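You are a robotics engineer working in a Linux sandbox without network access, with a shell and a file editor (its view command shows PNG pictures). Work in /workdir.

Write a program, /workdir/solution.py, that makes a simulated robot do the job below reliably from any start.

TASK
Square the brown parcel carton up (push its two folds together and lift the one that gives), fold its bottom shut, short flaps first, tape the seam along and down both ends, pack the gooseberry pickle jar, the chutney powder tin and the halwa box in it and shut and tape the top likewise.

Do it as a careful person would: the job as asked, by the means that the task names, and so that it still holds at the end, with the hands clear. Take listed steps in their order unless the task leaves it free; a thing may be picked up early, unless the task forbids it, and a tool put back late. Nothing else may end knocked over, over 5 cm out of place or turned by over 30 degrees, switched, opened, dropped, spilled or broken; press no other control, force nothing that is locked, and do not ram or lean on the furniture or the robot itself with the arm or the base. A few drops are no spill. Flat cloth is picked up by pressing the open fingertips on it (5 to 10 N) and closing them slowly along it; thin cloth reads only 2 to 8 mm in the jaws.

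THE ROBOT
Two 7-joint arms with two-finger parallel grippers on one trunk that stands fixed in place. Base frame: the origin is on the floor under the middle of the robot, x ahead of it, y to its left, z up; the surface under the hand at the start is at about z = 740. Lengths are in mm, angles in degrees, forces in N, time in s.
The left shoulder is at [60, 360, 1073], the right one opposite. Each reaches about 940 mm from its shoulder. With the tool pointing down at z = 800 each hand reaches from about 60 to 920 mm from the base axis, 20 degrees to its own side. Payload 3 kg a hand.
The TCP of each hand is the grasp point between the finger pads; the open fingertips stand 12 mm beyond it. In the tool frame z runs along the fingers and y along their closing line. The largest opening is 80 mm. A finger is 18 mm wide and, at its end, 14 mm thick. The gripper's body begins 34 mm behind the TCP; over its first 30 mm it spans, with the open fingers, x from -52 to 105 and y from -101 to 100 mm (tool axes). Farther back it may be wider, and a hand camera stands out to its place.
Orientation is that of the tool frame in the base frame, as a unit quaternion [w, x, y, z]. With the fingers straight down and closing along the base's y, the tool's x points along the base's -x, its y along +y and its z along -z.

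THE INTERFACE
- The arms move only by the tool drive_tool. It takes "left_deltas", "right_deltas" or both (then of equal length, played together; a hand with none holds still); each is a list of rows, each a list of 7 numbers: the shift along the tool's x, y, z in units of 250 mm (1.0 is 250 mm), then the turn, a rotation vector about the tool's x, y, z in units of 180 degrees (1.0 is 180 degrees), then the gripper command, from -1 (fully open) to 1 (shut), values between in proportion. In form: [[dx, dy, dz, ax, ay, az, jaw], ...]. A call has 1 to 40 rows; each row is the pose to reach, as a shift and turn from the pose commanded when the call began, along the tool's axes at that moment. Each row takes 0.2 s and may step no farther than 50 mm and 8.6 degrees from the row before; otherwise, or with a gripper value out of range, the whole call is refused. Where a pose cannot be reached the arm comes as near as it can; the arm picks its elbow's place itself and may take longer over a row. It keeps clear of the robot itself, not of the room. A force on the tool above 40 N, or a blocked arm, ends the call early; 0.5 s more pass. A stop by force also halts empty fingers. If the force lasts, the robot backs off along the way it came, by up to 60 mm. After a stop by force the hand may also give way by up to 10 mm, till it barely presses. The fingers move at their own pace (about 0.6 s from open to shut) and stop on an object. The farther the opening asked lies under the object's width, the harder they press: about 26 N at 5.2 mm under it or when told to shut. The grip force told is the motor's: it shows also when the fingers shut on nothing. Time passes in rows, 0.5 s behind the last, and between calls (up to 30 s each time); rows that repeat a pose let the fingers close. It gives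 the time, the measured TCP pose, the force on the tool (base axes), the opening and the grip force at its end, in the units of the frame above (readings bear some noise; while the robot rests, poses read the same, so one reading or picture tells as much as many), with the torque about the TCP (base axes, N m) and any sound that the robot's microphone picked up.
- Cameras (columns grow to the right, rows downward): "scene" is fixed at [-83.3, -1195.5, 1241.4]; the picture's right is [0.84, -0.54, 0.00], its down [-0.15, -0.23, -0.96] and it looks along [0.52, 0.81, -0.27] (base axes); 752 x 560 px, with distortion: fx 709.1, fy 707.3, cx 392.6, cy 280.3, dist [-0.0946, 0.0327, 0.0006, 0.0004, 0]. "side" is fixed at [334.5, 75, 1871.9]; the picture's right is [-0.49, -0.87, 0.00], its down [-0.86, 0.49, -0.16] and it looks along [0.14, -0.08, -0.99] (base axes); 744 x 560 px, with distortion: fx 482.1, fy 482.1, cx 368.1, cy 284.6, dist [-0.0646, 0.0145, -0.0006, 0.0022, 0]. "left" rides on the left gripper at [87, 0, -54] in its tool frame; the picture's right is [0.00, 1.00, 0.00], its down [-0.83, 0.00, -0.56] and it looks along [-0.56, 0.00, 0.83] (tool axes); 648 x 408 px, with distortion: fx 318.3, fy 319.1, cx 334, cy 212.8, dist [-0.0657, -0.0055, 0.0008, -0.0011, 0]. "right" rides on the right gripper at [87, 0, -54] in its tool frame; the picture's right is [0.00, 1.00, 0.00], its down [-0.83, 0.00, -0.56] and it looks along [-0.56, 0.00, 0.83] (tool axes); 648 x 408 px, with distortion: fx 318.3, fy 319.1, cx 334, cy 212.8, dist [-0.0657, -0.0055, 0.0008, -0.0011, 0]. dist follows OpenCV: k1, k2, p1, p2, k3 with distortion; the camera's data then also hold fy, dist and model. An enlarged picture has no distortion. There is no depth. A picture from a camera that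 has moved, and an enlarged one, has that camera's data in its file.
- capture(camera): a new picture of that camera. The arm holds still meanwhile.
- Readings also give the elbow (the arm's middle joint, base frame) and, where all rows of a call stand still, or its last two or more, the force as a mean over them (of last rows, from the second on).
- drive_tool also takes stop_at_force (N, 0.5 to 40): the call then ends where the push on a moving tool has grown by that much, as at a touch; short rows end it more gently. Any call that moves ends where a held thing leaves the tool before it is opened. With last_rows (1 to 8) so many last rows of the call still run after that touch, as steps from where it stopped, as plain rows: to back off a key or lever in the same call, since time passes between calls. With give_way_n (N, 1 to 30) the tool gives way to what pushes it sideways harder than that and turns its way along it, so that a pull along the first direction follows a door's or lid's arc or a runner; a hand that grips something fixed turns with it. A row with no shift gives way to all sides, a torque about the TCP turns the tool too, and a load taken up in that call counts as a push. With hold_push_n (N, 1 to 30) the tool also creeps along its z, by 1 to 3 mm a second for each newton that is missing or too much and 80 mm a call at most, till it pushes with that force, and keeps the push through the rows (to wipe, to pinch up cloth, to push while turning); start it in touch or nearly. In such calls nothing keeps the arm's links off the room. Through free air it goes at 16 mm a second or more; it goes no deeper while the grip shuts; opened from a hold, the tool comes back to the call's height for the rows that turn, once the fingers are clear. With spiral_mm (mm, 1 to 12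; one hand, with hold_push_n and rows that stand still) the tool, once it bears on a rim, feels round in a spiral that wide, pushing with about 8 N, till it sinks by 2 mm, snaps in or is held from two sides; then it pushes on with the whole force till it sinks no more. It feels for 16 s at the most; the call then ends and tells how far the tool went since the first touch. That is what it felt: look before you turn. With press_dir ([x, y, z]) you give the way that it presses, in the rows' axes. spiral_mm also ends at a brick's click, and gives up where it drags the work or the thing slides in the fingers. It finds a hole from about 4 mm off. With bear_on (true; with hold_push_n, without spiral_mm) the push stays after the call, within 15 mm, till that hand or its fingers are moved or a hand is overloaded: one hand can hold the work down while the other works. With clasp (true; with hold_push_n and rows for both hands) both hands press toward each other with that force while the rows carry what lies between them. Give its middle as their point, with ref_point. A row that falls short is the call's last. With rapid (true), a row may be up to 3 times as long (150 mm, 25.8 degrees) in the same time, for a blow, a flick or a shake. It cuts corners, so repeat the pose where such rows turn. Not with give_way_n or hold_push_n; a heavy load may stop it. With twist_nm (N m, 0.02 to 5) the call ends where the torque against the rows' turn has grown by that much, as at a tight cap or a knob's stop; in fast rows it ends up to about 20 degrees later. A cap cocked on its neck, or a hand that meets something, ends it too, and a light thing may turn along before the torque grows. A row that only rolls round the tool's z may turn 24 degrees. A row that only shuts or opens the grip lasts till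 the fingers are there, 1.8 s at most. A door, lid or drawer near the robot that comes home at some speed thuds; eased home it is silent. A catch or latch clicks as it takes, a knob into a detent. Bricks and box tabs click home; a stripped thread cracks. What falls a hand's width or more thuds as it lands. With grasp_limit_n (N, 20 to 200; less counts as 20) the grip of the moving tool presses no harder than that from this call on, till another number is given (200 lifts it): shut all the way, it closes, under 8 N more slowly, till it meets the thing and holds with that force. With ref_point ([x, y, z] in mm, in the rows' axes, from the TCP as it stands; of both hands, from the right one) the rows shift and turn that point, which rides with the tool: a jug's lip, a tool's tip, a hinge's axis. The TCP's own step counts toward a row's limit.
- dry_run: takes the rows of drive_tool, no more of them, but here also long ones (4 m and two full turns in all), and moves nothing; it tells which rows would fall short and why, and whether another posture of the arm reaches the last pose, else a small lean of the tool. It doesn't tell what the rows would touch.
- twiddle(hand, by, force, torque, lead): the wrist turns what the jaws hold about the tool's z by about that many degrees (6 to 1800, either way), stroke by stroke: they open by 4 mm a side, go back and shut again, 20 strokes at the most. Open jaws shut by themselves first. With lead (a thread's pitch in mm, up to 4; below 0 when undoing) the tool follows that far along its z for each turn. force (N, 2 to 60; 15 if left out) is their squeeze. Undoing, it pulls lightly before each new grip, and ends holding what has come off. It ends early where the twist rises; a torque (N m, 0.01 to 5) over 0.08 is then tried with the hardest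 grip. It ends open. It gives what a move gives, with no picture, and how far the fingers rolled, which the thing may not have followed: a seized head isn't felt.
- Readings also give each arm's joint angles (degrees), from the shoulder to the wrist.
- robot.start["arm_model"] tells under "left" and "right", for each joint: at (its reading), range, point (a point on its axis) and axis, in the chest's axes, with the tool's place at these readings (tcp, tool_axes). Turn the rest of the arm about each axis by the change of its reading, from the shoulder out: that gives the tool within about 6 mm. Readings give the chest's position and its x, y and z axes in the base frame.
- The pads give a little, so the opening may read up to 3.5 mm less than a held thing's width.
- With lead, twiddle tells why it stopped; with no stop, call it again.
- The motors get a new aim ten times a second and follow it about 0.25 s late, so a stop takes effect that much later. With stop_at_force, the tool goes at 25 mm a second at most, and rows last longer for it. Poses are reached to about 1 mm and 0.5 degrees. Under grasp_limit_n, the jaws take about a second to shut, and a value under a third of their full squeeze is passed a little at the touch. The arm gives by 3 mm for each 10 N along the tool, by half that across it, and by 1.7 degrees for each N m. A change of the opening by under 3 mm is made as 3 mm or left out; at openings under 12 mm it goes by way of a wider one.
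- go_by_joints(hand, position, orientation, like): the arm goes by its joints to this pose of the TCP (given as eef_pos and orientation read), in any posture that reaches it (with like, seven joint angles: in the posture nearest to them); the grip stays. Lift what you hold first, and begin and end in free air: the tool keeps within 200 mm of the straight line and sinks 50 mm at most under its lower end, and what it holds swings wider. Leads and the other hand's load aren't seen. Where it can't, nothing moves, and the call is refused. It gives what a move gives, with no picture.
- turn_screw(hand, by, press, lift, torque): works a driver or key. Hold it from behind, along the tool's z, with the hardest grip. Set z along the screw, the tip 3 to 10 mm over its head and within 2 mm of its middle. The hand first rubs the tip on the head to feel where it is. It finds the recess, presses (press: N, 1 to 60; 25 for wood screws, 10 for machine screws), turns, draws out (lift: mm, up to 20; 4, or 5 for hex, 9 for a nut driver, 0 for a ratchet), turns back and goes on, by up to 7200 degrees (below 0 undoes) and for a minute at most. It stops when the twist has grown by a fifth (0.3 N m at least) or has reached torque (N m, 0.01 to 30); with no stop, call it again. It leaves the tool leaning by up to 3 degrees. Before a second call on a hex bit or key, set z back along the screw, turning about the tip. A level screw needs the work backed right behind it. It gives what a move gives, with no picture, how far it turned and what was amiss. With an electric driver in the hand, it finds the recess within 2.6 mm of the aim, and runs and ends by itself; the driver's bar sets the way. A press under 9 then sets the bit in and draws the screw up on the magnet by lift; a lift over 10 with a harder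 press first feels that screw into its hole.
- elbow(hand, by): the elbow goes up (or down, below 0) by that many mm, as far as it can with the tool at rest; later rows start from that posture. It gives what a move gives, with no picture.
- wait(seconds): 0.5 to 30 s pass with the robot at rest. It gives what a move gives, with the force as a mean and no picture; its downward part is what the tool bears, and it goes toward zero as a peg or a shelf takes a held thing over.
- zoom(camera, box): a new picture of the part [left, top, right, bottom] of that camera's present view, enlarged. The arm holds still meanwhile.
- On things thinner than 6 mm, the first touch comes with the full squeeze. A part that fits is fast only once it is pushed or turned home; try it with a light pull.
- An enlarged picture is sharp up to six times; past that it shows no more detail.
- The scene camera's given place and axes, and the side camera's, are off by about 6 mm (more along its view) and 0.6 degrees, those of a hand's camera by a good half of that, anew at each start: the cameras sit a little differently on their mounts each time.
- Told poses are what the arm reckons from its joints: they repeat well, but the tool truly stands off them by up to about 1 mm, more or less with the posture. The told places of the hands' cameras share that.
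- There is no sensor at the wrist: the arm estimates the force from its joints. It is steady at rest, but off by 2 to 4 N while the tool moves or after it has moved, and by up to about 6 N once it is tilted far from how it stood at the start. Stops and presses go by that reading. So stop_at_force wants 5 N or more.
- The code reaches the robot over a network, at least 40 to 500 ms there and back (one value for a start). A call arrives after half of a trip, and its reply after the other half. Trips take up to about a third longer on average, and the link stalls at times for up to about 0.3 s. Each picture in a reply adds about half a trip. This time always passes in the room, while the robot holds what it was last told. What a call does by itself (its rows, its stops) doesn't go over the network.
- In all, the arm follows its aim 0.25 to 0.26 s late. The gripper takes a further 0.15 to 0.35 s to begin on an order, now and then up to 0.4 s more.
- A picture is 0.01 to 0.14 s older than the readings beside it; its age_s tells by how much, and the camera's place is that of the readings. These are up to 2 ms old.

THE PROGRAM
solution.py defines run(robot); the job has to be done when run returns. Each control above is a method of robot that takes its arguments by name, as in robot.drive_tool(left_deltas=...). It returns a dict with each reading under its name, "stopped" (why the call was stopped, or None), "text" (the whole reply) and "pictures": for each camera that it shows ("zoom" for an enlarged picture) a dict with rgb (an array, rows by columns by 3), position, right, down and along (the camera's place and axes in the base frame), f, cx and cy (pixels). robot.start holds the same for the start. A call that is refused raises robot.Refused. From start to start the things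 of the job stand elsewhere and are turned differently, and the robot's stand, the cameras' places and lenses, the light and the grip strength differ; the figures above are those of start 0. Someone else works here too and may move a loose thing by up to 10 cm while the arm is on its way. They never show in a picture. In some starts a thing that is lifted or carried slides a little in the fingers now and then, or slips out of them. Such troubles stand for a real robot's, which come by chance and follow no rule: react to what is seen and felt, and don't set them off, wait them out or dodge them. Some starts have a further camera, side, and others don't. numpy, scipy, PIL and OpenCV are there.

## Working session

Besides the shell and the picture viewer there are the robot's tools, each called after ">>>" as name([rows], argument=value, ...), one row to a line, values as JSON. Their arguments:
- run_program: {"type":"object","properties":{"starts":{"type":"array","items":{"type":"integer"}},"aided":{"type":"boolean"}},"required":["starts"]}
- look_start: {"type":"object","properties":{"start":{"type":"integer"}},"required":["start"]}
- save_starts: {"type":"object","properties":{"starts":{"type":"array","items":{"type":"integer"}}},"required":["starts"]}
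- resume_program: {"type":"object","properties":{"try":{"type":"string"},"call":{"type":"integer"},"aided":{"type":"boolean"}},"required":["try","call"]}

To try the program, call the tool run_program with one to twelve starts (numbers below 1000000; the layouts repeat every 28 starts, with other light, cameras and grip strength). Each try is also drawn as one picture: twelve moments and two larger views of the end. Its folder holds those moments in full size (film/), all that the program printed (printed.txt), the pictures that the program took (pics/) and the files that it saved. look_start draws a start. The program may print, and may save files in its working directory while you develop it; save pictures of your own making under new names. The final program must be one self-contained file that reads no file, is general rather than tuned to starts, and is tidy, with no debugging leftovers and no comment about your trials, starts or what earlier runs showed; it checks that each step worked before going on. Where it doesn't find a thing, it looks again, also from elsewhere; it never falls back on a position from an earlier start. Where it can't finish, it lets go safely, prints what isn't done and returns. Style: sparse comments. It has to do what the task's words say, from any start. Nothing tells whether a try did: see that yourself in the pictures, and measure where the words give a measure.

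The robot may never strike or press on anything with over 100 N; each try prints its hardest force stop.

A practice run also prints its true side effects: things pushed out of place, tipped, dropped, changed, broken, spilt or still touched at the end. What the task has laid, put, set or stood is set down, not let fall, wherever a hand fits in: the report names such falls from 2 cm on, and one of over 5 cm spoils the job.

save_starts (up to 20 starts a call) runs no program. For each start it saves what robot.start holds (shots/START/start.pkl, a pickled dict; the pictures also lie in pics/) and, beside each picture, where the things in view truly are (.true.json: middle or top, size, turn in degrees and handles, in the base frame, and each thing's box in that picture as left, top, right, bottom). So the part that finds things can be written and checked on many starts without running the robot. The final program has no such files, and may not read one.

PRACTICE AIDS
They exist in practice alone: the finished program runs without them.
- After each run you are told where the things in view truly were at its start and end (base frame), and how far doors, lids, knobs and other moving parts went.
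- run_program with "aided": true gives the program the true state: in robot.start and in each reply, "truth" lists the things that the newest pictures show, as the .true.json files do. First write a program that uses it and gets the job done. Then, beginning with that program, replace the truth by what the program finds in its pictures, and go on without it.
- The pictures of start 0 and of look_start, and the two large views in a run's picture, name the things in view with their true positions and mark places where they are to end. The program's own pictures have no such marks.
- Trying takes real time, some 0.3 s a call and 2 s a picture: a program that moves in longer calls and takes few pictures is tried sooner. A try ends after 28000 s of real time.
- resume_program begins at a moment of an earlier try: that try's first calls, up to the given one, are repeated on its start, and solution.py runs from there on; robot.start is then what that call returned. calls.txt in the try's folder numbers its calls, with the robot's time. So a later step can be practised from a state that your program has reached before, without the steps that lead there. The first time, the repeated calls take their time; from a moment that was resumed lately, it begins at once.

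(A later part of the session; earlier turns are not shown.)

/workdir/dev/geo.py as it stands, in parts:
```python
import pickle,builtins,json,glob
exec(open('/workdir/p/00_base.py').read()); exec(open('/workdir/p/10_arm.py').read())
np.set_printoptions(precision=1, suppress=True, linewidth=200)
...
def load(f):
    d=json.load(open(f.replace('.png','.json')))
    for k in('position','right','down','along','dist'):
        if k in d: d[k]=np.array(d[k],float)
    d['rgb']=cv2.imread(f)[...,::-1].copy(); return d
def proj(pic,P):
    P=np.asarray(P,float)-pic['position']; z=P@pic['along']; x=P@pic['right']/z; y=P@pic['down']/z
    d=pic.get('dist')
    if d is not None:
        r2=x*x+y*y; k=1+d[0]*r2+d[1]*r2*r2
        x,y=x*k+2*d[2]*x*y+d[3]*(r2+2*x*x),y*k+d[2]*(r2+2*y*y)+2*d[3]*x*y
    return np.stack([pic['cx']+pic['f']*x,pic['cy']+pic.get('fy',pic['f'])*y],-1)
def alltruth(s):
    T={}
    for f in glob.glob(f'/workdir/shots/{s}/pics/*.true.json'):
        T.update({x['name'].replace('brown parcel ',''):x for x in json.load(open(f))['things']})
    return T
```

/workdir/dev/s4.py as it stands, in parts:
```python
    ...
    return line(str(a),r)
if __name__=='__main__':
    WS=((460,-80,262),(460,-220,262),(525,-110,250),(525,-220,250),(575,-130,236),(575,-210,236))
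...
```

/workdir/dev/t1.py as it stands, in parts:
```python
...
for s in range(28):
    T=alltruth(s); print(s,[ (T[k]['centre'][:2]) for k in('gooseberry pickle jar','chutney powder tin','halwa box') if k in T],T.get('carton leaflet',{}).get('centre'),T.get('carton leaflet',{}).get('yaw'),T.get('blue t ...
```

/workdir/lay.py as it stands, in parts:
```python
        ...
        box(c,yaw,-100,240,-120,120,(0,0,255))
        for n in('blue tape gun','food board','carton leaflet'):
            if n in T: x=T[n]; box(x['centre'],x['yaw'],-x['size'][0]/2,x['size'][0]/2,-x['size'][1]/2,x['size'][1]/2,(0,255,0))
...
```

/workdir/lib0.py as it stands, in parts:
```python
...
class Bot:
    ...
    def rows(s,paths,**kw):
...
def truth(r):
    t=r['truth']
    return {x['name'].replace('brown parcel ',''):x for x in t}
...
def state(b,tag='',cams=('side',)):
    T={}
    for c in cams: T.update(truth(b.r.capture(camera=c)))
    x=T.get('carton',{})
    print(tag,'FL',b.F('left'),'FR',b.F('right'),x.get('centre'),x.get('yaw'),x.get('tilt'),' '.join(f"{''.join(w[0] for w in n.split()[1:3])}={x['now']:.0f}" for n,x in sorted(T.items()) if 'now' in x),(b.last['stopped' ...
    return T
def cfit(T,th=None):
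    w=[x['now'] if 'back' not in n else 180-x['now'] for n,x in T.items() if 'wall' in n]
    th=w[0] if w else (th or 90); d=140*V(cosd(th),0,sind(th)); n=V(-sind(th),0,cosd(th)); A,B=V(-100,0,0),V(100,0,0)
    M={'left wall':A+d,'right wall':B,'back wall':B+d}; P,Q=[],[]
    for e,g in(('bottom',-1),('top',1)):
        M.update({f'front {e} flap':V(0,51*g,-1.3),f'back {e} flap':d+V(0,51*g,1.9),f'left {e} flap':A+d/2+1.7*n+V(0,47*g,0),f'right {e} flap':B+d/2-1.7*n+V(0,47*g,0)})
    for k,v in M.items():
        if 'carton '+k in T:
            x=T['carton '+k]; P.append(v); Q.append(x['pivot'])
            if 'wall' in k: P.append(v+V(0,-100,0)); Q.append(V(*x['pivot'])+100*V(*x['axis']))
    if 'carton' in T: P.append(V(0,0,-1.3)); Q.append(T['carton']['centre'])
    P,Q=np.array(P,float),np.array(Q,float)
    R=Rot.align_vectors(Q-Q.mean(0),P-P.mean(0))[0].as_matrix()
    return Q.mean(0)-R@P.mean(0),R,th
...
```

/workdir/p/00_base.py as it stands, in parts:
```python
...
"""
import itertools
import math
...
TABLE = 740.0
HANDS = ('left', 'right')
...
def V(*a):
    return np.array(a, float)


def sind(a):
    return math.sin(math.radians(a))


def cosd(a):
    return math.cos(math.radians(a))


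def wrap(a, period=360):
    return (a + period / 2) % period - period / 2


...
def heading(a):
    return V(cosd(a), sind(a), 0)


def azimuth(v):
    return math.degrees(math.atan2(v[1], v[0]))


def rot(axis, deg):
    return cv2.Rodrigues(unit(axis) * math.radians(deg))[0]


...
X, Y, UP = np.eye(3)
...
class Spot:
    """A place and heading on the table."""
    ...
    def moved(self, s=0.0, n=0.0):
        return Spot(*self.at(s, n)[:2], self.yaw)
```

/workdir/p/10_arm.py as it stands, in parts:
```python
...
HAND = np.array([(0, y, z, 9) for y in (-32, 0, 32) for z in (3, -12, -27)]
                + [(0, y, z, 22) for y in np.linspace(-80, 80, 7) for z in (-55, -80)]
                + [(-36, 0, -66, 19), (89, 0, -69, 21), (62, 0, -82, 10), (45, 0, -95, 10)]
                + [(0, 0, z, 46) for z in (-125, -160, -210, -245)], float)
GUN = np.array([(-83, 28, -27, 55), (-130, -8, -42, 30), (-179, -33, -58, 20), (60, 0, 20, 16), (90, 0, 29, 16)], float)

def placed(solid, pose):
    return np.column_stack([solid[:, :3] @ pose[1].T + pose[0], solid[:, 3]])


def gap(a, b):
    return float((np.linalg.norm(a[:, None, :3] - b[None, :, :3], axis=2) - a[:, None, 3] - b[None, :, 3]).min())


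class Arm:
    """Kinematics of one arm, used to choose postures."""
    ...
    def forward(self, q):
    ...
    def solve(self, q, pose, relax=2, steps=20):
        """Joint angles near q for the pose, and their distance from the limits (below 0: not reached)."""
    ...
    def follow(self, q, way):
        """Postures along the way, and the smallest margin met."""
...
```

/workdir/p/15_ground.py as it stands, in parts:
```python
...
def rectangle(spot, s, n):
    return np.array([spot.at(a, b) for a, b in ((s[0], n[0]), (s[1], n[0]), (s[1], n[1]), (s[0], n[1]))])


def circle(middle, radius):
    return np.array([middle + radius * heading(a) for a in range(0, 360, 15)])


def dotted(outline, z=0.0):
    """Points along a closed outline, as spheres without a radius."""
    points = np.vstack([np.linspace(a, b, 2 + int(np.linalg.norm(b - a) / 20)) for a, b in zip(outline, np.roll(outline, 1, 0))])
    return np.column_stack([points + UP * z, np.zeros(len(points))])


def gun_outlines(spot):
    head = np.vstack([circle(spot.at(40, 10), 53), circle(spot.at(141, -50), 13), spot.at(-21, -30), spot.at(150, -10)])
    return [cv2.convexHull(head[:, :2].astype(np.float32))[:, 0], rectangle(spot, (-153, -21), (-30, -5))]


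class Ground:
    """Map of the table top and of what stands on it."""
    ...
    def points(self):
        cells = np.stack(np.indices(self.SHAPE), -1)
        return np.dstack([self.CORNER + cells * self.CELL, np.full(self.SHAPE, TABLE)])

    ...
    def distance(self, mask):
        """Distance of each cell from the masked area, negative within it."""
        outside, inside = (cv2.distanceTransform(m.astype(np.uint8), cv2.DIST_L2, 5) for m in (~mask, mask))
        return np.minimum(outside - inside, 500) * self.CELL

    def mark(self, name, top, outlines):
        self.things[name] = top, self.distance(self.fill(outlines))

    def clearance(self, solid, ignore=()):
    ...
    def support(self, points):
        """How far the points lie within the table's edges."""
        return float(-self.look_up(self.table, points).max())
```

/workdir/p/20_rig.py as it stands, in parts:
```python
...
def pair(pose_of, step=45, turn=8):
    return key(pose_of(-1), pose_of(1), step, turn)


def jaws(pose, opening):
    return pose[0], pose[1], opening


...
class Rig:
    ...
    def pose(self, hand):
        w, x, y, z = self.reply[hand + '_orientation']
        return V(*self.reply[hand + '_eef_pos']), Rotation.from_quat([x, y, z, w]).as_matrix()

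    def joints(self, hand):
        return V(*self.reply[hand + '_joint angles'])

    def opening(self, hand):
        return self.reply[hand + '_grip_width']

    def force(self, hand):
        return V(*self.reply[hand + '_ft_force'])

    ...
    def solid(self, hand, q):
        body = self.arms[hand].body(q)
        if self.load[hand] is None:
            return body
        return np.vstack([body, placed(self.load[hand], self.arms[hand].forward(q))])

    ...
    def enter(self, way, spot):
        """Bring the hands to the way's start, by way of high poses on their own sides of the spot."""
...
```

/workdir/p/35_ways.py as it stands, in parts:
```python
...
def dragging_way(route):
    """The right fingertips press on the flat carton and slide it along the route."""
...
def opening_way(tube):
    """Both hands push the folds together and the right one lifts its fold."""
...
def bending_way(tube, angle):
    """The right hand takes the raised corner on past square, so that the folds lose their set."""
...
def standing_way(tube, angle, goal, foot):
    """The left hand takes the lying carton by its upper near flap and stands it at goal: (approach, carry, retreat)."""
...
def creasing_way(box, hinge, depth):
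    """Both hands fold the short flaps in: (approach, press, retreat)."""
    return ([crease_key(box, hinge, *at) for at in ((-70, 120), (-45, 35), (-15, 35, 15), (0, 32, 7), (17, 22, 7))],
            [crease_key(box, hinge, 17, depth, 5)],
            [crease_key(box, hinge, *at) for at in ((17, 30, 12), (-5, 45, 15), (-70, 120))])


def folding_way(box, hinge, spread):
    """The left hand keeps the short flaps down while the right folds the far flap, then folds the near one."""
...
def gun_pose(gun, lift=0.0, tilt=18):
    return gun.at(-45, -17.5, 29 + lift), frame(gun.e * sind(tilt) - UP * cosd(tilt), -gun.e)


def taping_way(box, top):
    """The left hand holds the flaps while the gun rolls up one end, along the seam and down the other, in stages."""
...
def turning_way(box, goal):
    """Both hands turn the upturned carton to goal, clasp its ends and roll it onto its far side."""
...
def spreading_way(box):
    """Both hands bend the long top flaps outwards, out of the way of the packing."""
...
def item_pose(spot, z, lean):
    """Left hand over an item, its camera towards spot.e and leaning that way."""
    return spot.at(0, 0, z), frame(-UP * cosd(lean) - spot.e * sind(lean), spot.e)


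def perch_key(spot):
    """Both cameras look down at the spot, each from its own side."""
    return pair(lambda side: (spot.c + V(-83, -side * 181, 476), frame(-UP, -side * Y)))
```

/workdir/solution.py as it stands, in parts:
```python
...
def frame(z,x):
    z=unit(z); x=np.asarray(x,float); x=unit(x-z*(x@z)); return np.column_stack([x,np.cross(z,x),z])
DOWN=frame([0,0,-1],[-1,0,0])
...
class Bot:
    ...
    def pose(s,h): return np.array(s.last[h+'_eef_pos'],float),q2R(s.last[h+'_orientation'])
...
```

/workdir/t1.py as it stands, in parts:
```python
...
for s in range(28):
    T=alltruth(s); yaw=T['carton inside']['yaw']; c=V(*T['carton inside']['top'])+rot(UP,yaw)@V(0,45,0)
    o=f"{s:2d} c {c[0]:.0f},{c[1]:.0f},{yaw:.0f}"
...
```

```bash
cd /workdir; python3 - <<'E'
s=open('p/10_arm.py').read()
s=s.replace("[(-83, 28, -27, 55), (-130, -8, -42, 30), (-179, -33, -58, 20), (60, 0, 20, 16), (90, 0, 29, 16)]","[(-83, 28, 27, 55), (-133, -8, 43, 30), (-179, -33, 58, 20), (57, 0, -19, 16), (90, 0, -29, 16)]")
open('p/10_arm.py','w').write(s)
s=open('p/35_ways.py').read()
s=s.replace("V(-83, -side * 181, 476)","V(-83, -side * 190, 476)")
open('p/35_ways.py','w').write(s)
E
cat > p/45_layout.py <<'E'


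# ---------------------------------------------------------------- choice of places

ORIGIN = Spot(0, 0, 0)
ITEMS = ('halwa box', 'gooseberry pickle jar', 'chutney powder tin')


def swept(way, gun=False):
    """Spheres around the hands at all waypoints."""
    solids = {'left': HAND, 'right': np.vstack([HAND, GUN]) if gun else HAND}
    return np.vstack([placed(solids[h], k[h]) for k in way for h in HANDS if k[h]])


def moved_to(solid, spot):
    return placed(solid, (spot.c - TABLE * UP, rot(UP, spot.yaw)))


def short_of(value, wanted):
    return max(0.0, wanted - value) ** 2 / wanted


def route_between(a, b, lag=1.0, count=7):
    """Places from a to b; with a lag over 1 the turning comes late."""
    return [Spot(*(a.c + (b.c - a.c) * t)[:2], a.yaw + wrap(b.yaw - a.yaw) * t ** lag) for t in np.linspace(0, 1, count)]


def choose_work(ground):
    """Where the standing carton is folded, taped and packed."""
    foot = dotted(rectangle(ORIGIN, (-104, 104), (-74, 74)))
    stand = dotted(rectangle(ORIGIN, (-130, 130), (-80, 80)))
    early = np.vstack([swept(spreading_way(ORIGIN)), swept(turning_way(ORIGIN, ORIGIN.moved(40))),
                       swept(sum(taping_way(ORIGIN, 174).values(), []), gun=True)])
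    late = np.vstack([swept(sum(creasing_way(ORIGIN, 99, 0), [])), swept(folding_way(ORIGIN, 99, True)),
                      swept(sum(taping_way(ORIGIN, 106).values(), []), gun=True)])

    def reachable_yaw(x):
        return np.interp(x, [480, 525, 575, 620], [262, 250, 236, 224])

    def cost(spot):
        x, y = spot.c[:2]
        room = min(ground.clearance(moved_to(stand, spot)), ground.clearance(moved_to(early, spot), ['gun']),
                   ground.clearance(moved_to(late, spot), ['gun', *ITEMS]))
        return (short_of(room, 25) + 3 * short_of(ground.support(moved_to(foot, spot)), 15) + 0.1 * abs(x - 475)
                + 0.05 * abs(y - np.interp(x, [480, 575], [-120, -175])) + 0.2 * (reachable_yaw(x) - spot.yaw))

    return min((Spot(x, y, reachable_yaw(x) - less) for x in range(450, 621, 10) for y in range(-220, -79, 10)
                for less in (0, 8, 16, 24)), key=cost)


def choose_squaring(ground, flat, work):
    """The route along which the flat carton is slid to where there is room to square it and stand it up."""
    outline = dotted(rectangle(ORIGIN, (-102, 242), (-121, 121)), 3)
    base = dotted(rectangle(ORIGIN, (-100, 240), (-51, 51)))
    hands = swept(opening_way(ORIGIN) + bending_way(ORIGIN.moved(60), 40))
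    lying = dotted(rectangle(ORIGIN, (-100, 130), (-121, 121)), 3)
    at_present = min(ground.clearance(moved_to(outline, flat)), 12)

    def at_rest(spot):
        x, y = spot.c[:2]
        carried = min(ground.clearance(moved_to(lying, s)) for s in route_between(spot.moved(135), work, count=4)[:3])
        shift = np.linalg.norm(spot.c - flat.c) + 2 * abs(wrap(spot.yaw - flat.yaw))
        awkward = (max(0, 470 - x) + max(0, x - 620) + max(0, y - 10) + max(0, np.interp(x, [500, 600], [-170, -110]) - y)
                   + 2 * max(0, abs(wrap(spot.yaw - 270)) - 8))
        return (short_of(min(ground.clearance(moved_to(hands, spot)), carried), 25) + 0.25 * awkward
                + 3 * short_of(ground.support(moved_to(base, spot)), 12) + 0.02 * shift + 3 * (shift > 0))

    def on_the_way(route):
        return 3 * max(0, at_present - min(ground.clearance(moved_to(outline, s)) for s in route))

    spots = [flat] + [Spot(x, y, yaw) for x in range(440, 681, 15) for y in range(-200, 41, 10) for yaw in range(254, 295, 8)]
    rated = sorted(((at_rest(spot), spot) for spot in spots), key=lambda r: r[0])[:150]
    routes = [(cost, route_between(flat, spot, lag, 13)) for cost, spot in rated for lag in (1, 2.5, 0.4)]
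    return min(routes, key=lambda r: r[0] + on_the_way(r[1]))[1]


def choose_turning(ground, work):
    """Where the carton is turned over."""
    def cost(spot):
        room = ground.clearance(swept(turning_way(work, spot)), ['gun'])
        return short_of(room, 25) + 0.04 * np.linalg.norm(spot.c - work.c) + 0.3 * abs(spot.yaw - 265)

    return min((Spot(*work.at(s)[:2], yaw) for s in range(-40, 91, 10) for yaw in (257, 265, 273)), key=cost)


def choose_parking(ground, home, busy):
    """A place for the gun, as near its own as can be, that is clear of the solid busy."""
    def cost(spot):
        trial = Ground()
        trial.mark('gun', 58, gun_outlines(spot))
        outline = dotted(rectangle(spot, (-100, 154), (-63, 63)))
        return (short_of(trial.clearance(busy), 25) + 3 * short_of(min(ground.support(outline), ground.clearance(outline, ['gun'])), 15)
                + 0.03 * np.linalg.norm(spot.c - home.c))

    return min((Spot(*home.c[:2] + V(dx, dy), home.yaw) for dx in range(-60, 61, 30) for dy in range(0, -241, -20)), key=cost)
E
cat > p/50_job.py <<'E'


# ---------------------------------------------------------------- the job

# Where each item goes in the carton (s, n), the heading of the hand's camera from e, and the hand's lean.
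PLACES = {'halwa box': (0, 0, -119, 0), 'gooseberry pickle jar': (63, -10, 180, 20), 'chutney powder tin': (-63, 10, 0, 20)}


class Job:
    def __init__(self, robot):
        self.ground = Ground()
        self.rig = Rig(robot, self.ground)
        self.eyes = Eyes(self.rig, self.ground)
        self.carton = self.gun = self.gun_home = self.work = self.turning = None
        self.items = {}

    def steps(self):
        return [('find the things', self.find_things), ('make room for the carton', self.make_room),
                ('push the carton open', self.push_open), ('square the carton', self.square),
                ('stand the carton on its top', self.stand_up), ('fold the short bottom flaps', self.fold_short),
                ('fold the long bottom flaps', self.fold_long), ('tape the bottom', self.tape),
                ('turn the carton over', self.turn_over), ('stand the carton on its bottom', self.stand_up),
                ('spread the top flaps', self.spread), *((f'pack the {name}', functools.partial(self.pack, name)) for name in ITEMS),
                ('fold the short top flaps', self.fold_short), ('fold the long top flaps', self.fold_long),
                ('tape the top', self.tape)]

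    def look(self, **expected):
        """Find the carton from above, where it is expected to be."""
        guess = dataclasses.replace(self.carton, **expected)
        self.rig.enter([perch_key(guess.middle())], guess.middle())
        self.carton = self.eyes.carton(guess, HANDS)

    def do(self, way):
        self.rig.enter(way, self.carton.middle())
        self.rig.follow(way[1:])

    def find_things(self):
        self.carton, self.gun, self.items = self.eyes.survey()
        self.gun_home = self.gun
        self.work = choose_work(self.ground)
        self.look()

    def make_room(self):
        route = choose_squaring(self.ground, self.carton.spot, self.work)
        if np.linalg.norm(route[-1].c - route[0].c) > 0 or route[-1].yaw != route[0].yaw:
            self.do(dragging_way(route))
            self.look(spot=route[-1])

    def push_open(self):
        self.do(opening_way(self.carton.spot))
        self.look(spot=self.carton.spot.moved(60), angle=40)

    def square(self):
        self.do(bending_way(self.carton.spot, self.carton.angle))
        self.look(spot=self.carton.spot.moved(75), angle=62)

    def stand_up(self):
        approach, carry, retreat = standing_way(self.carton.spot, self.carton.angle, self.work, self.carton.foot)
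        self.do(approach + carry + retreat)
        self.look(spot=self.work, standing=True, angle=max(72, self.carton.angle))

    def fold_short(self):
        box, hinge = self.carton.spot, self.carton.hinge
        depth = -7 if hinge > 120 else -3
        approach, press, retreat = creasing_way(box, hinge, depth)
        self.rig.enter(approach + press + retreat, box)
        self.rig.follow(approach[1:])
        for _ in range(8):
            if self.rig.follow(press, stop_at_force=18):
                break
            self.rig.follow(retreat[:1] + approach[-1:])
        self.rig.follow(retreat)
        self.look(angle=90, short=55)

    def fold_long(self):
        self.do(folding_way(self.carton.spot, self.carton.hinge, self.carton.long < -25))
        self.look(long=46, short=55)

    def take_gun(self, further):
        gun = self.gun
        above = key(right=jaws(gun_pose(gun, 330), 60))
        take = [above, key(right=gun_pose(gun, 40, 15)), key(right=gun_pose(gun, 0, 15), step=12), key(right=jaws(gun_pose(gun, 0, 15), 0))]
        lift = [key(right=gun_pose(gun, 50), step=10), key(right=gun_pose(gun, 330), step=25)]
        self.rig.enter(take + lift + [key(right=k['right']) for k in further if k['right']], self.carton.spot)
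        self.rig.follow(take + lift)
        self.rig.load['right'] = GUN

    def put_gun(self, spot):
        lower = [key(right=gun_pose(spot, 330, 17)), key(right=gun_pose(spot, 60, 17), step=25), key(right=gun_pose(spot, 1, 17), step=6)]
        self.rig.enter(lower, self.carton.spot)
        self.rig.follow(lower)
        self.rig.follow([key(right=jaws(gun_pose(spot, 1, 17), 56)), key(right=gun_pose(spot, 250, 17))])
        self.rig.load['right'], self.gun = None, spot
        self.ground.mark('gun', 58, gun_outlines(spot))

    def tape(self):
        box, bottom = self.carton.spot, self.carton.hinge > 120
        stages = taping_way(box, self.carton.hinge + 6)
        whole = sum(stages.values(), [])
        self.take_gun(whole)
        self.rig.enter(whole, box)
        for name, way in stages.items():
            self.rig.heard = ''
            self.rig.follow(way)
            print(name, self.rig.heard)  #dev
        parking = self.gun_home
        if bottom:
            self.turning = choose_turning(self.ground, box)
            parking = choose_parking(self.ground, self.gun_home, swept(turning_way(box, self.turning)))
        self.put_gun(parking)
        self.look(long=90, short=90)

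    def turn_over(self):
        self.do(turning_way(self.carton.spot, self.turning))
        self.look(spot=self.turning.moved(0, 35), standing=False, shut=True, short=0, long=0)

    def spread(self):
        self.do(spreading_way(self.carton.spot))
        self.look(long=-58)

    def pack(self, name):
        item, box = self.items[name], self.carton.spot
        s, n, facing, lean = PLACES[name]
        goal = Spot(*box.at(s, n)[:2], box.yaw + facing)
        depth, release = (3, 83) if lean else (5, 67)
        yaws = range(0, 360, 20) if lean else (item.spot.yaw, item.spot.yaw + 180)

        def ways(yaw):
            at = Spot(*item.spot.c[:2], yaw)
            z = item.top - depth
            take = [key(jaws(item_pose(at, z + 170, lean), item.width + 20)), key(item_pose(at, z + 30, lean)),
                    key(item_pose(at, z, lean), step=10), key(jaws(item_pose(at, z, lean), 0))]
            carry = [key(item_pose(at, z + 20, lean), step=10), key(item_pose(at, 265, lean), step=30),
                     key(item_pose(goal, 265, lean), step=35, turn=6), key(item_pose(goal, release + 45, lean), step=25),
                     key(item_pose(goal, release, lean), step=6)]
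            leave = [key(jaws(item_pose(goal, release, lean), item.width + 9)), key(item_pose(goal, release + 50, lean), step=15),
                     key(item_pose(goal, 265, lean))]
            return take, carry, leave

        def worth(yaw):
            take, carry, _ = ways(yaw)
            postures = self.rig.arms['left'].follow(self.rig.joints('left'), [k['left'] for k in take[:3] + carry[1:]])
            return min(self.ground.clearance(swept(take), [name]), 8) * 3 + min(postures[1], 15) - 0.03 * abs(wrap(yaw - goal.yaw))

        take, carry, leave = ways(max(yaws, key=worth))
        self.rig.enter(take + carry + leave, box)
        self.rig.follow(take[1:], grasp_limit_n=20)
        self.rig.follow(carry)
        self.rig.follow(leave, grasp_limit_n=200)
        del self.ground.things[name]
        self.look()


def run(robot):
    job = Job(robot)
    for name, step in job.steps():
        step()
E
cat > p/38_models.py <<'E'


# ---------------------------------------------------------------- the things

@dataclasses.dataclass
class Carton:
    """spot is the middle of the lowest wall while the carton lies, and of its footprint once it stands.

    angle is that of its corners. short and long tell how far the near (or upper) flaps are folded in.
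    """
    spot: Spot
    angle: float = 2.0
    standing: bool = False
    shut: bool = False
    short: float = 0.0
    long: float = 0.0

    @property
    def foot(self):
        return 53 if self.shut else 121

    @property
    def hinge(self):
        return 99 if self.shut else 168

    def middle(self):
        return self.spot if self.standing else self.spot.moved(70 * cosd(self.angle))


@dataclasses.dataclass
class Item:
    spot: Spot
    top: float
    width: float
E
sed -i 's/^import itertools$/import dataclasses\nimport functools\nimport itertools/' p/00_base.py
cat > dev/truth.py <<'E'


# ---- dev: truth-backed eyes
import pickle, builtins, os, sys, time, traceback
np.set_printoptions(precision=1, suppress=True, linewidth=200)
_log = open('log.txt', 'w')
def print(*a): builtins.print(*a, file=_log, flush=True)
def tdict(t): return {x['name'].replace('brown parcel ', ''): x for x in t}
def cfit(T, th=None):
    w=[x['now'] if 'back' not in n else 180-x['now'] for n,x in T.items() if 'wall' in n]
    th=w[0] if w else (th or 90); d=140*V(cosd(th),0,sind(th)); n=V(-sind(th),0,cosd(th)); A,B=V(-100,0,0),V(100,0,0)
    M={'left wall':A+d,'right wall':B,'back wall':B+d}; P,Q=[],[]
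    for e,g in(('bottom',-1),('top',1)):
        M.update({f'front {e} flap':V(0,51*g,-1.3),f'back {e} flap':d+V(0,51*g,1.9),f'left {e} flap':A+d/2+1.7*n+V(0,47*g,0),f'right {e} flap':B+d/2-1.7*n+V(0,47*g,0)})
    for k,v in M.items():
        if 'carton '+k in T:
            x=T['carton '+k]; P.append(v); Q.append(x['pivot'])
            if 'wall' in k: P.append(v+V(0,-100,0)); Q.append(V(*x['pivot'])+100*V(*x['axis']))
    if 'carton' in T: P.append(V(0,0,-1.3)); Q.append(T['carton']['centre'])
    P,Q=np.array(P,float),np.array(Q,float)
    R=Rotation.align_vectors(Q-Q.mean(0),P-P.mean(0))[0].as_matrix()
    return Q.mean(0)-R@P.mean(0),R,th
def flaps(T): return ' '.join(f"{''.join(w[0] for w in n.split()[1:3])}={x['now']:.0f}" for n,x in sorted(T.items()) if 'now' in x and 'wall' not in n)
def true_carton(T, guess):
    o,R,th=cfit(T,guess.angle); yaw=azimuth(R[:,0])%360; standing=abs(R[2,1])>.7
    mid=o+R@V(70*cosd(th),0,70*sind(th))
    c=mid if standing or R[2,2]<0 else o
    end='top' if guess.shut else 'bottom'
    f=lambda names,d:float(np.mean([T[f'carton {n} {end} flap']['now'] for n in names if f'carton {n} {end} flap' in T] or [d]))
    return dataclasses.replace(guess,spot=Spot(c[0],c[1],yaw),angle=th,standing=standing,short=f(('left','right'),guess.short),long=f(('front','back'),guess.long))
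def sp(s): return f'({s.c[0]:.1f},{s.c[1]:.1f},{s.yaw:.1f})'
def cs(c): return f'{sp(c.spot)} th{c.angle:.0f} {"up" if c.standing else "ly"} s{c.short:.0f} l{c.long:.0f}'
def true_ground(ground,T,edge):
    P=ground.points(); ground.table=ground.distance((P[...,0]>edge)&(P[...,1]>-770)&(P[...,1]<520))
    g=T['blue tape gun']; gun=Spot(*g['centre'][:2],g['yaw']); ground.mark('gun',58,gun_outlines(gun))
    b=T['food board']; ground.mark('board',8,[rectangle(Spot(*b['centre'][:2],b['yaw']),(-55,55),(-135,135))])
    far=P[...,0]>edge+np.where(P[...,1]<-200,385,420)
    ground.things['far']=130,ground.distance(far); ground.things['high']=270,ground.distance(far&(P[...,1]<-200))+80
    items={}
    for n in ITEMS:
        x=T[n]; s=Spot(*x['centre'][:2],x['yaw']); items[n]=Item(s,x['foot_top_z'][1]-740,x['size'][1])
        ground.mark(n,items[n].top,[rectangle(s,(-40,40),(-20,20)) if 'box' in n else circle(s.c,27.5)])
    return gun,items
E
cat > dev/fake.py <<'E'
import glob,pickle,json,sys
src=''.join(open(f).read() for f in sorted(glob.glob('/workdir/p/*.py')) if '40_' not in f)
exec(src); exec(open('/workdir/dev/truth.py').read().replace("_log = open('log.txt', 'w')","_log=sys.stdout"))
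from multiprocessing import Pool
EDGE=json.load(open('/workdir/dev/edges.json')); GUNS=json.load(open('/workdir/dev/guns.json'))
def alltruth(s):
    T={}
    for f in glob.glob(f'/workdir/shots/{s}/pics/*.true.json'): T.update(tdict(json.load(open(f))['things']))
    return T
class Fake:
    class Refused(Exception): pass
    def __init__(s,n):
        s.start=pickle.load(open(f'/workdir/shots/{n}/start.pkl','rb')); s.arms={h:Arm(s.start,h) for h in HANDS}
        s.q={h:V(*s.start[h+'_joint angles']) for h in HANDS}; s.cmd={h:s.arms[h].forward(s.q[h])[:2] for h in HANDS}; s.t=0; s.reset()
    def reset(s): s.m={h:99 for h in HANDS}; s.g=999; s.c=999; s.j=''; s.jg=999; s.tab=999; s.t0=s.t
    def reply(s):
        r={'stopped':None,'text':'','t':s.t}
        for h in HANDS:
            p,R=s.cmd[h]; x,y,z,w=Rotation.from_matrix(R).as_quat()
            r.update({h+'_eef_pos':p,h+'_orientation':[w,x,y,z],h+'_joint angles':s.q[h],h+'_grip_width':20,h+'_ft_force':[0,0,0]})
        return r
    def check(s,jump=False):
        B={h:s.job.rig.solid(h,s.q[h]) for h in HANDS}; g=gap(B['left'],B['right'])
        if jump: s.jg=min(s.jg,g)
        else: s.g=min(s.g,g)
        for h in HANDS: s.c=min(s.c,s.job.ground.clearance(B[h][6:],s.ignore))
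    def drive_tool(s,**k):
        base=dict(s.cmd); rows={h:k[h+'_deltas'] for h in HANDS if h+'_deltas' in k}
        for i in range(len(next(iter(rows.values())))):
            for h in rows:
                r=np.array(rows[h][i]); p,R=base[h]; s.cmd[h]=(p+R@r[:3]*250,R@cv2.Rodrigues(r[3:6]*math.pi)[0])
                s.q[h],m=s.arms[h].solve(s.q[h],s.cmd[h],relax=1); s.m[h]=min(s.m[h],m)
            s.t+=.2
            if i%2==0: s.check()
        s.t+=.7; return s.reply()
    def go_by_joints(s,hand,position,orientation,like):
        q0=s.q[hand]; w,x,y,z=orientation; s.j+=hand[0]
        for t in np.linspace(0,1,12): s.q[hand]=q0+(V(*like)-q0)*t; s.check(True)
        s.cmd[hand]=(V(*position),Rotation.from_quat([x,y,z,w]).as_matrix()); s.t+=4; return s.reply()
class Eyes:
    def __init__(s,rig,ground): s.rig,s.ground=rig,ground
    def survey(s):
        n=s.n; T=alltruth(n); c=T['carton inside']; o=V(*c['top'])+rot(UP,c['yaw'])@V(0,45,0)
        if 'blue tape gun' not in T:
            g=GUNS.get(str(n),[o[0]+30,o[1]-370,10]); T['blue tape gun']={'centre':g[:2],'yaw':g[2]}
        gun,items=true_ground(s.ground,T,EDGE[n]); return Carton(Spot(o[0],o[1],c['yaw']%360)),gun,items
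    def carton(s,guess,hands): return guess
def one(n):
    out=[]; r=Fake(n); job=Job(r); r.job=job; job.eyes.n=n; r.ignore=[]
    global print
    print=lambda *a:None
    for i,(name,step) in enumerate(job.steps()):
        if i>LAST: break
        r.reset(); r.ignore=['gun'] if 'tape' in name else [name[9:]]; t=time.time(); c0=job.carton
        try: step()
        except Failed as e: out.append(f'  {name} FAILED {e}'); break
        if i==1: out.append(f'{n}: flat{sp(c0.spot)} -> {sp(job.carton.spot)} work{sp(job.work)}')
        bad=min(r.m.values())<5 or r.g<35 or r.c<10 or r.jg<30
        if bad or VERB: out.append(f'  {name:32s} L{r.m["left"]:4.0f} R{r.m["right"]:4.0f} gap{r.g:4.0f} room{r.c:4.0f} jumps {r.j:5s} {r.jg:4.0f} t{r.t-r.t0:4.0f} cpu{time.time()-t:4.0f}')
    return '\n'.join(out)
if __name__=='__main__':
    VERB='-v' in sys.argv; LAST=([int(a[2:]) for a in sys.argv if a.startswith('-l')] or [99])[0]
    N=[int(a) for a in sys.argv[1:] if a.isdigit()] or range(28)
    with Pool(2) as p:
        for o in p.imap(one,N): builtins.print(o,flush=True)
E
echo '{}' > dev/guns.json
python3 - <<'E'
exec(open('/workdir/dev/geo.py').read())
E_=[]
for s in range(28):
    st=pickle.load(open(f'/workdir/shots/{s}/start.pkl','rb'))
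    pic=min((st['pictures'][c] for c in('scene','side')),key=lambda p:p['along'][2])
    Xs,Ys=np.meshgrid(np.arange(150,1150,4.),np.arange(-700,500,4.),indexing='ij')
    uv=proj(pic,np.stack([Xs,Ys,np.full(Xs.shape,740)],-1)).astype(np.float32)
    im=cv2.remap(pic['rgb'],uv[...,0],uv[...,1],cv2.INTER_LINEAR).astype(int)
    blue=(im[...,2]>im[...,0]+20)&(im[...,1]>im[...,0]+8)&(im[...,2]>70)
    cnt=blue.sum(1); e=Xs[np.argmax(cnt>40),0]; E_.append(int(e))
print(E_); json.dump(E_,open('/workdir/dev/edges.json','w'))
E
export OMP_NUM_THREADS=1; time python3 dev/fake.py -v 21 26
```

```text
[306, 254, 406, 150, 406, 410, 150, 778, 406, 390, 406, 150, 666, 610, 722, 402, 362, 406, 150, 506, 1106, 150, 150, 810, 454, 454, 502, 998]
  find the things                  L  28 R  37 gap 220 room 133 jumps        999 t   3 cpu   2
21: flat(490.0,-10.0,270.0) -> (440.0,40.0,254.0) work(450.0,-120.0,262.0)
  make room for the carton         L  40 R  26 gap 113 room  29 jumps        999 t  13 cpu   8
  push the carton open             L  21 R  10 gap 128 room  -2 jumps        999 t  26 cpu   2
  square the carton                L  30 R   1 gap 134 room  10 jumps        999 t  28 cpu   2
  stand the carton on its top      L   4 R  34 gap 114 room  82 jumps l      217 t  18 cpu   1
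  fold the short bottom flaps      L  29 R  16 gap 138 room  65 jumps rr     211 t  26 cpu   1
  fold the long bottom flaps       L  34 R  37 gap  28 room  18 jumps r      182 t  24 cpu   1
  tape the bottom                  L  15 R  14 gap -26 room -96 jumps rll    113 t  79 cpu   3
  turn the carton over             L  33 R  15 gap 112 room -38 jumps lrlr   112 t  33 cpu   1
  stand the carton on its bottom   L  17 R  39 gap  46 room  19 jumps        999 t  15 cpu   1
  spread the top flaps             L  24 R  38 gap  34 room -17 jumps        999 t  17 cpu   1
  pack the halwa box               L  16 R  38 gap  99 room  17 jumps        999 t  18 cpu   1
  pack the gooseberry pickle jar   L  26 R  38 gap 132 room -49 jumps        999 t  19 cpu   1
  pack the chutney powder tin      L  15 R  38 gap  78 room   6 jumps        999 t  21 cpu   1
  fold the short top flaps         L  35 R  16 gap 139 room   5 jumps rr     140 t  26 cpu   1
  fold the long top flaps          L  34 R  37 gap  22 room -51 jumps r      144 t  30 cpu   2
  tape the top                     L  15 R  13 gap -59 room-123 jumps ll     140 t  77 cpu   3
  find the things                  L  35 R  37 gap 184 room 272 jumps        999 t   3 cpu   2
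26: flat(690.0,-160.0,270.0) -> (575.0,-190.0,278.0) work(620.0,-180.0,200.0)
  make room for the carton         L  38 R  40 gap 110 room 122 jumps        999 t  12 cpu   8
  push the carton open             L  10 R  42 gap 127 room  22 jumps l      193 t  30 cpu   1
  square the carton                L   6 R  44 gap 134 room  30 jumps        999 t  28 cpu   2
  stand the carton on its top      L-132 R  60 gap  46 room  72 jumps l      243 t  19 cpu   1
  fold the short bottom flaps FAILED no posture reaches the work
real	0m32.168s
user	0m44.206s
sys	0m0.150s
```

```bash
cd /workdir; cat > dev/build.py <<'E'
import sys,glob,re
# build.py final | build.py main.py [skip-prefixes...]
files=sorted(glob.glob('/workdir/p/*.py'))
if sys.argv[1]=='final':
    src=''.join(open(f).read() for f in files); src=''.join(l for l in src.splitlines(True) if '#dev' not in l)
else:
    src=''.join(open(f).read() for f in files if not any('/'+k in f for k in sys.argv[2:]))+open('/workdir/dev/truth.py').read()+open(sys.argv[1]).read()
compile(src,'solution.py','exec'); open('/workdir/solution.py','w').write(src); print(len(src.splitlines()),'lines')
E
cat > dev/m_survey.py <<'E'

def run(robot):
    ground=Ground(); rig=Rig(robot,ground); shots=[]; T={}
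    def snap(tag,hands=HANDS):
        for h in hands:
            r=robot.capture(camera=h); pic=r['pictures'][h]; t=tdict(r['truth']); T.update(t)
            shots.append(dict(tag=tag,hand=h,pic=pic,truth=t,pose=rig.pose(h),q={k:rig.joints(k) for k in HANDS}))
    try:
        rig.follow([key((V(330,210,1160),DOWN),(V(330,-410,1160),DOWN))]); snap('survey')
        c=T['carton inside']; o=V(*c['top'])+rot(UP,c['yaw'])@V(0,45,0); mid=Spot(o[0],o[1],c['yaw']).moved(70)
        rig.follow([pair(lambda side:(mid.c+V(-150,-side*150,330),frame(-UP,heading(180+side*45))))]); snap('near')
        rig.follow([perch_key(mid)]); snap('perch')
        g=T['blue tape gun']; gun=Spot(*g['centre'][:2],g['yaw']); b=V(*T['food board']['centre'])
        rig.follow([key((V(b[0]-100,b[1],1020),DOWN),(gun.at(-95,-10,290),frame(-UP,-gun.e)))]); snap('close')
    except Exception as e: print(traceback.format_exc())
    pickle.dump(shots,open('shots.pkl','wb'))
E
python3 dev/build.py dev/m_survey.py 50_
```

```text
858 lines
```

>>> run_program(starts=[6,9,11,17], aided=true)

```text
start 6: the program ran to its end; ended at 11 s after 9 calls; force stops 0; side effects: none; picture: runs/059_start6/film.png
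truly, at the start (base frame, mm): brown parcel carton middle [477.0, -138.0, 742.0], turned -96.0 degrees; gooseberry pickle jar middle [562.0, 189.0, 782.0], turned 139.0 degrees; brown parcel carton inside top [433.0, -133.0, 813.0], turned -96.0 degrees; chutney powder tin middle [503.0, 121.0, 783.0], turned 139.0 degrees; halwa box middle [444.0, 52.0, 778.0], turned 139.0 degrees; food board middle [503.0, 121.0, 744.0], turned 139.0 degrees; brown parcel carton back wall middle [463.0, -277.0, 751.0], turned to 178.0 degrees (shut 90.0, open 0.0); brown parcel carton right wall middle [460.0, -307.0, 744.0], turned to 2.0 degrees (shut 90.0, open 0.0); brown parcel carton back bottom flap middle [377.0, -268.0, 751.0], turned to 0.0 degrees (shut 90.0, open 0.0); brown parcel carton back top flap middle [549.0, -286.0, 751.0], turned to 0.0 degrees (shut 90.0, open 0.0); brown parcel carton right bottom flap middle [378.0, -299.0, 744.0], turned to -0.0 degrees (shut 90.0, open 0.0); brown parcel carton right top flap middle [542.0, -316.0, 744.0], turned to -0.0 degrees (shut 90.0, open 0.0); brown parcel carton left wall middle [480.0, -108.0, 748.0], turned to 2.0 degrees (shut 90.0, open 0.0); brown parcel carton front bottom flap middle [391.0, -129.0, 742.0], turned to 0.0 degrees (shut 90.0, open 0.0); brown parcel carton front top flap middle [563.0, -147.0, 742.0], turned to 0.0 degrees (shut 90.0, open 0.0); brown parcel carton left bottom flap middle [398.0, -100.0, 748.0], turned to 0.0 degrees (shut 90.0, open 0.0)
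truly, at the end (base frame, mm): brown parcel carton middle [477.0, -138.0, 742.0], turned -96.0 degrees; gooseberry pickle jar middle [562.0, 189.0, 782.0], turned 139.0 degrees; brown parcel carton inside top [433.0, -133.0, 813.0], turned -96.0 degrees; chutney powder tin middle [503.0, 121.0, 783.0], turned 139.0 degrees; halwa box middle [444.0, 52.0, 778.0], turned 139.0 degrees
truly, parts that move: brown parcel carton back wall turns from 90 (shut) to 0 (open) degrees: 178 at the start, 178 to 178 on the way, 178 at the end; brown parcel carton right wall turns from 90 (shut) to 0 (open) degrees: 2 at the start, 2 to 2 on the way, 2 at the end; brown parcel carton back bottom flap turns from 90 (shut) to 0 (open) degrees: 0 at the start, 0 to 0 on the way, 0 at the end; brown parcel carton back top flap turns from 90 (shut) to 0 (open) degrees: 0 at the start, 0 to 0 on the way, 0 at the end; brown parcel carton right bottom flap turns from 90 (shut) to 0 (open) degrees: -0 at the start, -0 to -0 on the way, -0 at the end; brown parcel carton right top flap turns from 90 (shut) to 0 (open) degrees: -0 at the start, -0 to -0 on the way, -0 at the end; brown parcel carton left wall turns from 90 (shut) to 0 (open) degrees: 2 at the start, 2 to 2 on the way, 2 at the end; brown parcel carton front bottom flap turns from 90 (shut) to 0 (open) degrees: 0 at the start, 0 to 0 on the way, 0 at the end

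start 9: the program ran to its end; ended at 6 s after 9 calls; force stops 0; side effects: none; picture: runs/059_start9/film.png
truly, at the start (base frame, mm): brown parcel carton middle [548.0, -78.0, 742.0], turned -80.0 degrees; gooseberry pickle jar middle [672.0, 163.0, 782.0], turned 81.0 degrees; brown parcel carton inside top [504.0, -86.0, 813.0], turned -80.0 degrees; chutney powder tin middle [583.0, 177.0, 783.0], turned 81.0 degrees; halwa box middle [494.0, 190.0, 778.0], turned 81.0 degrees; brown parcel carton back bottom flap middle [488.0, -231.0, 751.0], turned to 0.0 degrees (shut 90.0, open 0.0); brown parcel carton right bottom flap middle [498.0, -260.0, 744.0], turned to -0.0 degrees (shut 90.0, open 0.0); brown parcel carton back wall middle [573.0, -215.0, 751.0], turned to 178.0 degrees (shut 90.0, open 0.0); brown parcel carton right wall middle [579.0, -245.0, 744.0], turned to 2.0 degrees (shut 90.0, open 0.0); brown parcel carton front bottom flap middle [463.0, -93.0, 742.0], turned to 0.0 degrees (shut 90.0, open 0.0); brown parcel carton left bottom flap middle [462.0, -63.0, 748.0], turned to 0.0 degrees (shut 90.0, open 0.0); brown parcel carton left wall middle [543.0, -48.0, 748.0], turned to 2.0 degrees (shut 90.0, open 0.0); brown parcel carton back top flap middle [658.0, -200.0, 751.0], turned to 0.0 degrees (shut 90.0, open 0.0); brown parcel carton right top flap middle [660.0, -230.0, 744.0], turned to -0.0 degrees (shut 90.0, open 0.0); food board middle [583.0, 177.0, 744.0], turned 81.0 degrees; brown parcel carton front top flap middle [633.0, -62.0, 742.0], turned to 0.0 degrees (shut 90.0, open 0.0)
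truly, at the end (base frame, mm): brown parcel carton middle [548.0, -78.0, 742.0], turned -80.0 degrees; gooseberry pickle jar middle [672.0, 163.0, 782.0], turned 81.0 degrees; brown parcel carton inside top [504.0, -86.0, 813.0], turned -80.0 degrees; chutney powder tin middle [583.0, 177.0, 783.0], turned 81.0 degrees; halwa box middle [494.0, 190.0, 778.0], turned 81.0 degrees
truly, parts that move: brown parcel carton back bottom flap turns from 90 (shut) to 0 (open) degrees: 0 at the start, 0 to 0 on the way, 0 at the end; brown parcel carton right bottom flap turns from 90 (shut) to 0 (open) degrees: -0 at the start, -0 to -0 on the way, -0 at the end; brown parcel carton back wall turns from 90 (shut) to 0 (open) degrees: 178 at the start, 178 to 178 on the way, 178 at the end; brown parcel carton right wall turns from 90 (shut) to 0 (open) degrees: 2 at the start, 2 to 2 on the way, 2 at the end; brown parcel carton front bottom flap turns from 90 (shut) to 0 (open) degrees: 0 at the start, 0 to 0 on the way, 0 at the end; brown parcel carton left bottom flap turns from 90 (shut) to 0 (open) degrees: 0 at the start, 0 to 0 on the way, 0 at the end; brown parcel carton left wall turns from 90 (shut) to 0 (open) degrees: 2 at the start, 2 to 2 on the way, 2 at the end; brown parcel carton back top flap turns from 90 (shut) to 0 (open) degrees: 0 at the start, 0 to 0 on the way, 0 at the end

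start 11: the program ran to its end; ended at 10 s after 9 calls; force stops 0; side effects: none; picture: runs/059_start11/film.png
truly, at the start (base frame, mm): brown parcel carton middle [547.0, -85.0, 742.0], turned -79.0 degrees; gooseberry pickle jar middle [619.0, 295.0, 782.0], turned -140.0 degrees; brown parcel carton inside top [503.0, -94.0, 813.0], turned -79.0 degrees; chutney powder tin middle [677.0, 226.0, 783.0], turned -140.0 degrees; halwa box middle [734.0, 156.0, 778.0], turned -140.0 degrees; brown parcel carton back wall middle [573.0, -223.0, 751.0], turned to 178.0 degrees (shut 90.0, open 0.0); brown parcel carton back bottom flap middle [488.0, -239.0, 751.0], turned to 0.0 degrees (shut 90.0, open 0.0); brown parcel carton right wall middle [579.0, -253.0, 744.0], turned to 2.0 degrees (shut 90.0, open 0.0); brown parcel carton right bottom flap middle [498.0, -268.0, 744.0], turned to -0.0 degrees (shut 90.0, open 0.0); brown parcel carton back top flap middle [658.0, -207.0, 751.0], turned to 0.0 degrees (shut 90.0, open 0.0); brown parcel carton front bottom flap middle [462.0, -102.0, 742.0], turned to 0.0 degrees (shut 90.0, open 0.0); brown parcel carton left wall middle [541.0, -56.0, 748.0], turned to 2.0 degrees (shut 90.0, open 0.0); brown parcel carton left bottom flap middle [460.0, -71.0, 748.0], turned to 0.0 degrees (shut 90.0, open 0.0); food board middle [677.0, 226.0, 744.0], turned -140.0 degrees; brown parcel carton front top flap middle [632.0, -69.0, 742.0], turned to 0.0 degrees (shut 90.0, open 0.0); brown parcel carton left top flap middle [622.0, -40.0, 748.0], turned to 0.0 degrees (shut 90.0, open 0.0)
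truly, at the end (base frame, mm): brown parcel carton middle [547.0, -85.0, 742.0], turned -79.0 degrees; gooseberry pickle jar middle [619.0, 295.0, 782.0], turned -140.0 degrees; brown parcel carton inside top [503.0, -94.0, 813.0], turned -79.0 degrees; chutney powder tin middle [677.0, 226.0, 783.0], turned -140.0 degrees; halwa box middle [734.0, 156.0, 778.0], turned -140.0 degrees
truly, parts that move: brown parcel carton back wall turns from 90 (shut) to 0 (open) degrees: 178 at the start, 178 to 178 on the way, 178 at the end; brown parcel carton back bottom flap turns from 90 (shut) to 0 (open) degrees: 0 at the start, 0 to 0 on the way, 0 at the end; brown parcel carton right wall turns from 90 (shut) to 0 (open) degrees: 2 at the start, 2 to 2 on the way, 2 at the end; brown parcel carton right bottom flap turns from 90 (shut) to 0 (open) degrees: -0 at the start, -0 to -0 on the way, -0 at the end; brown parcel carton back top flap turns from 90 (shut) to 0 (open) degrees: 0 at the start, 0 to 0 on the way, 0 at the end; brown parcel carton front bottom flap turns from 90 (shut) to 0 (open) degrees: 0 at the start, 0 to 0 on the way, 0 at the end; brown parcel carton left wall turns from 90 (shut) to 0 (open) degrees: 2 at the start, 2 to 2 on the way, 2 at the end; brown parcel carton left bottom flap turns from 90 (shut) to 0 (open) degrees: 0 at the start, 0 to 0 on the way, 0 at the end

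start 17: the program ran to its end; ended at 9 s after 9 calls; force stops 0; side effects: none; picture: runs/059_start17/film.png
truly, at the start (base frame, mm): brown parcel carton middle [557.0, -128.0, 742.0], turned -88.0 degrees; gooseberry pickle jar middle [719.0, 83.0, 782.0], turned 75.0 degrees; brown parcel carton inside top [513.0, -129.0, 813.0], turned -88.0 degrees; chutney powder tin middle [633.0, 107.0, 783.0], turned 75.0 degrees; halwa box middle [546.0, 130.0, 778.0], turned 75.0 degrees; food board middle [633.0, 107.0, 744.0], turned 75.0 degrees; brown parcel carton back wall middle [563.0, -267.0, 751.0], turned to 178.0 degrees (shut 90.0, open 0.0); brown parcel carton back top flap middle [649.0, -264.0, 751.0], turned to 0.0 degrees (shut 90.0, open 0.0); brown parcel carton right wall middle [564.0, -298.0, 744.0], turned to 2.0 degrees (shut 90.0, open 0.0); brown parcel carton right top flap middle [647.0, -294.0, 744.0], turned to -0.0 degrees (shut 90.0, open 0.0); brown parcel carton back bottom flap middle [477.0, -271.0, 751.0], turned to 0.0 degrees (shut 90.0, open 0.0); brown parcel carton right bottom flap middle [482.0, -301.0, 744.0], turned to -0.0 degrees (shut 90.0, open 0.0); brown parcel carton left wall middle [556.0, -98.0, 748.0], turned to 2.0 degrees (shut 90.0, open 0.0); brown parcel carton left top flap middle [639.0, -94.0, 748.0], turned to 0.0 degrees (shut 90.0, open 0.0); brown parcel carton front top flap middle [644.0, -124.0, 742.0], turned to 0.0 degrees (shut 90.0, open 0.0); brown parcel carton left bottom flap middle [474.0, -101.0, 748.0], turned to 0.0 degrees (shut 90.0, open 0.0)
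truly, at the end (base frame, mm): brown parcel carton middle [557.0, -128.0, 742.0], turned -88.0 degrees; gooseberry pickle jar middle [719.0, 83.0, 782.0], turned 75.0 degrees; brown parcel carton inside top [513.0, -129.0, 813.0], turned -88.0 degrees; chutney powder tin middle [633.0, 107.0, 783.0], turned 75.0 degrees; halwa box middle [546.0, 130.0, 778.0], turned 75.0 degrees
truly, parts that move: brown parcel carton back wall turns from 90 (shut) to 0 (open) degrees: 178 at the start, 178 to 178 on the way, 178 at the end; brown parcel carton back top flap turns from 90 (shut) to 0 (open) degrees: 0 at the start, 0 to 0 on the way, 0 at the end; brown parcel carton right wall turns from 90 (shut) to 0 (open) degrees: 2 at the start, 2 to 2 on the way, 2 at the end; brown parcel carton right top flap turns from 90 (shut) to 0 (open) degrees: -0 at the start, -0 to -0 on the way, -0 at the end; brown parcel carton back bottom flap turns from 90 (shut) to 0 (open) degrees: 0 at the start, 0 to 0 on the way, 0 at the end; brown parcel carton right bottom flap turns from 90 (shut) to 0 (open) degrees: -0 at the start, -0 to -0 on the way, -0 at the end; brown parcel carton left wall turns from 90 (shut) to 0 (open) degrees: 2 at the start, 2 to 2 on the way, 2 at the end; brown parcel carton left top flap turns from 90 (shut) to 0 (open) degrees: 0 at the start, 0 to 0 on the way, 0 at the end
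```

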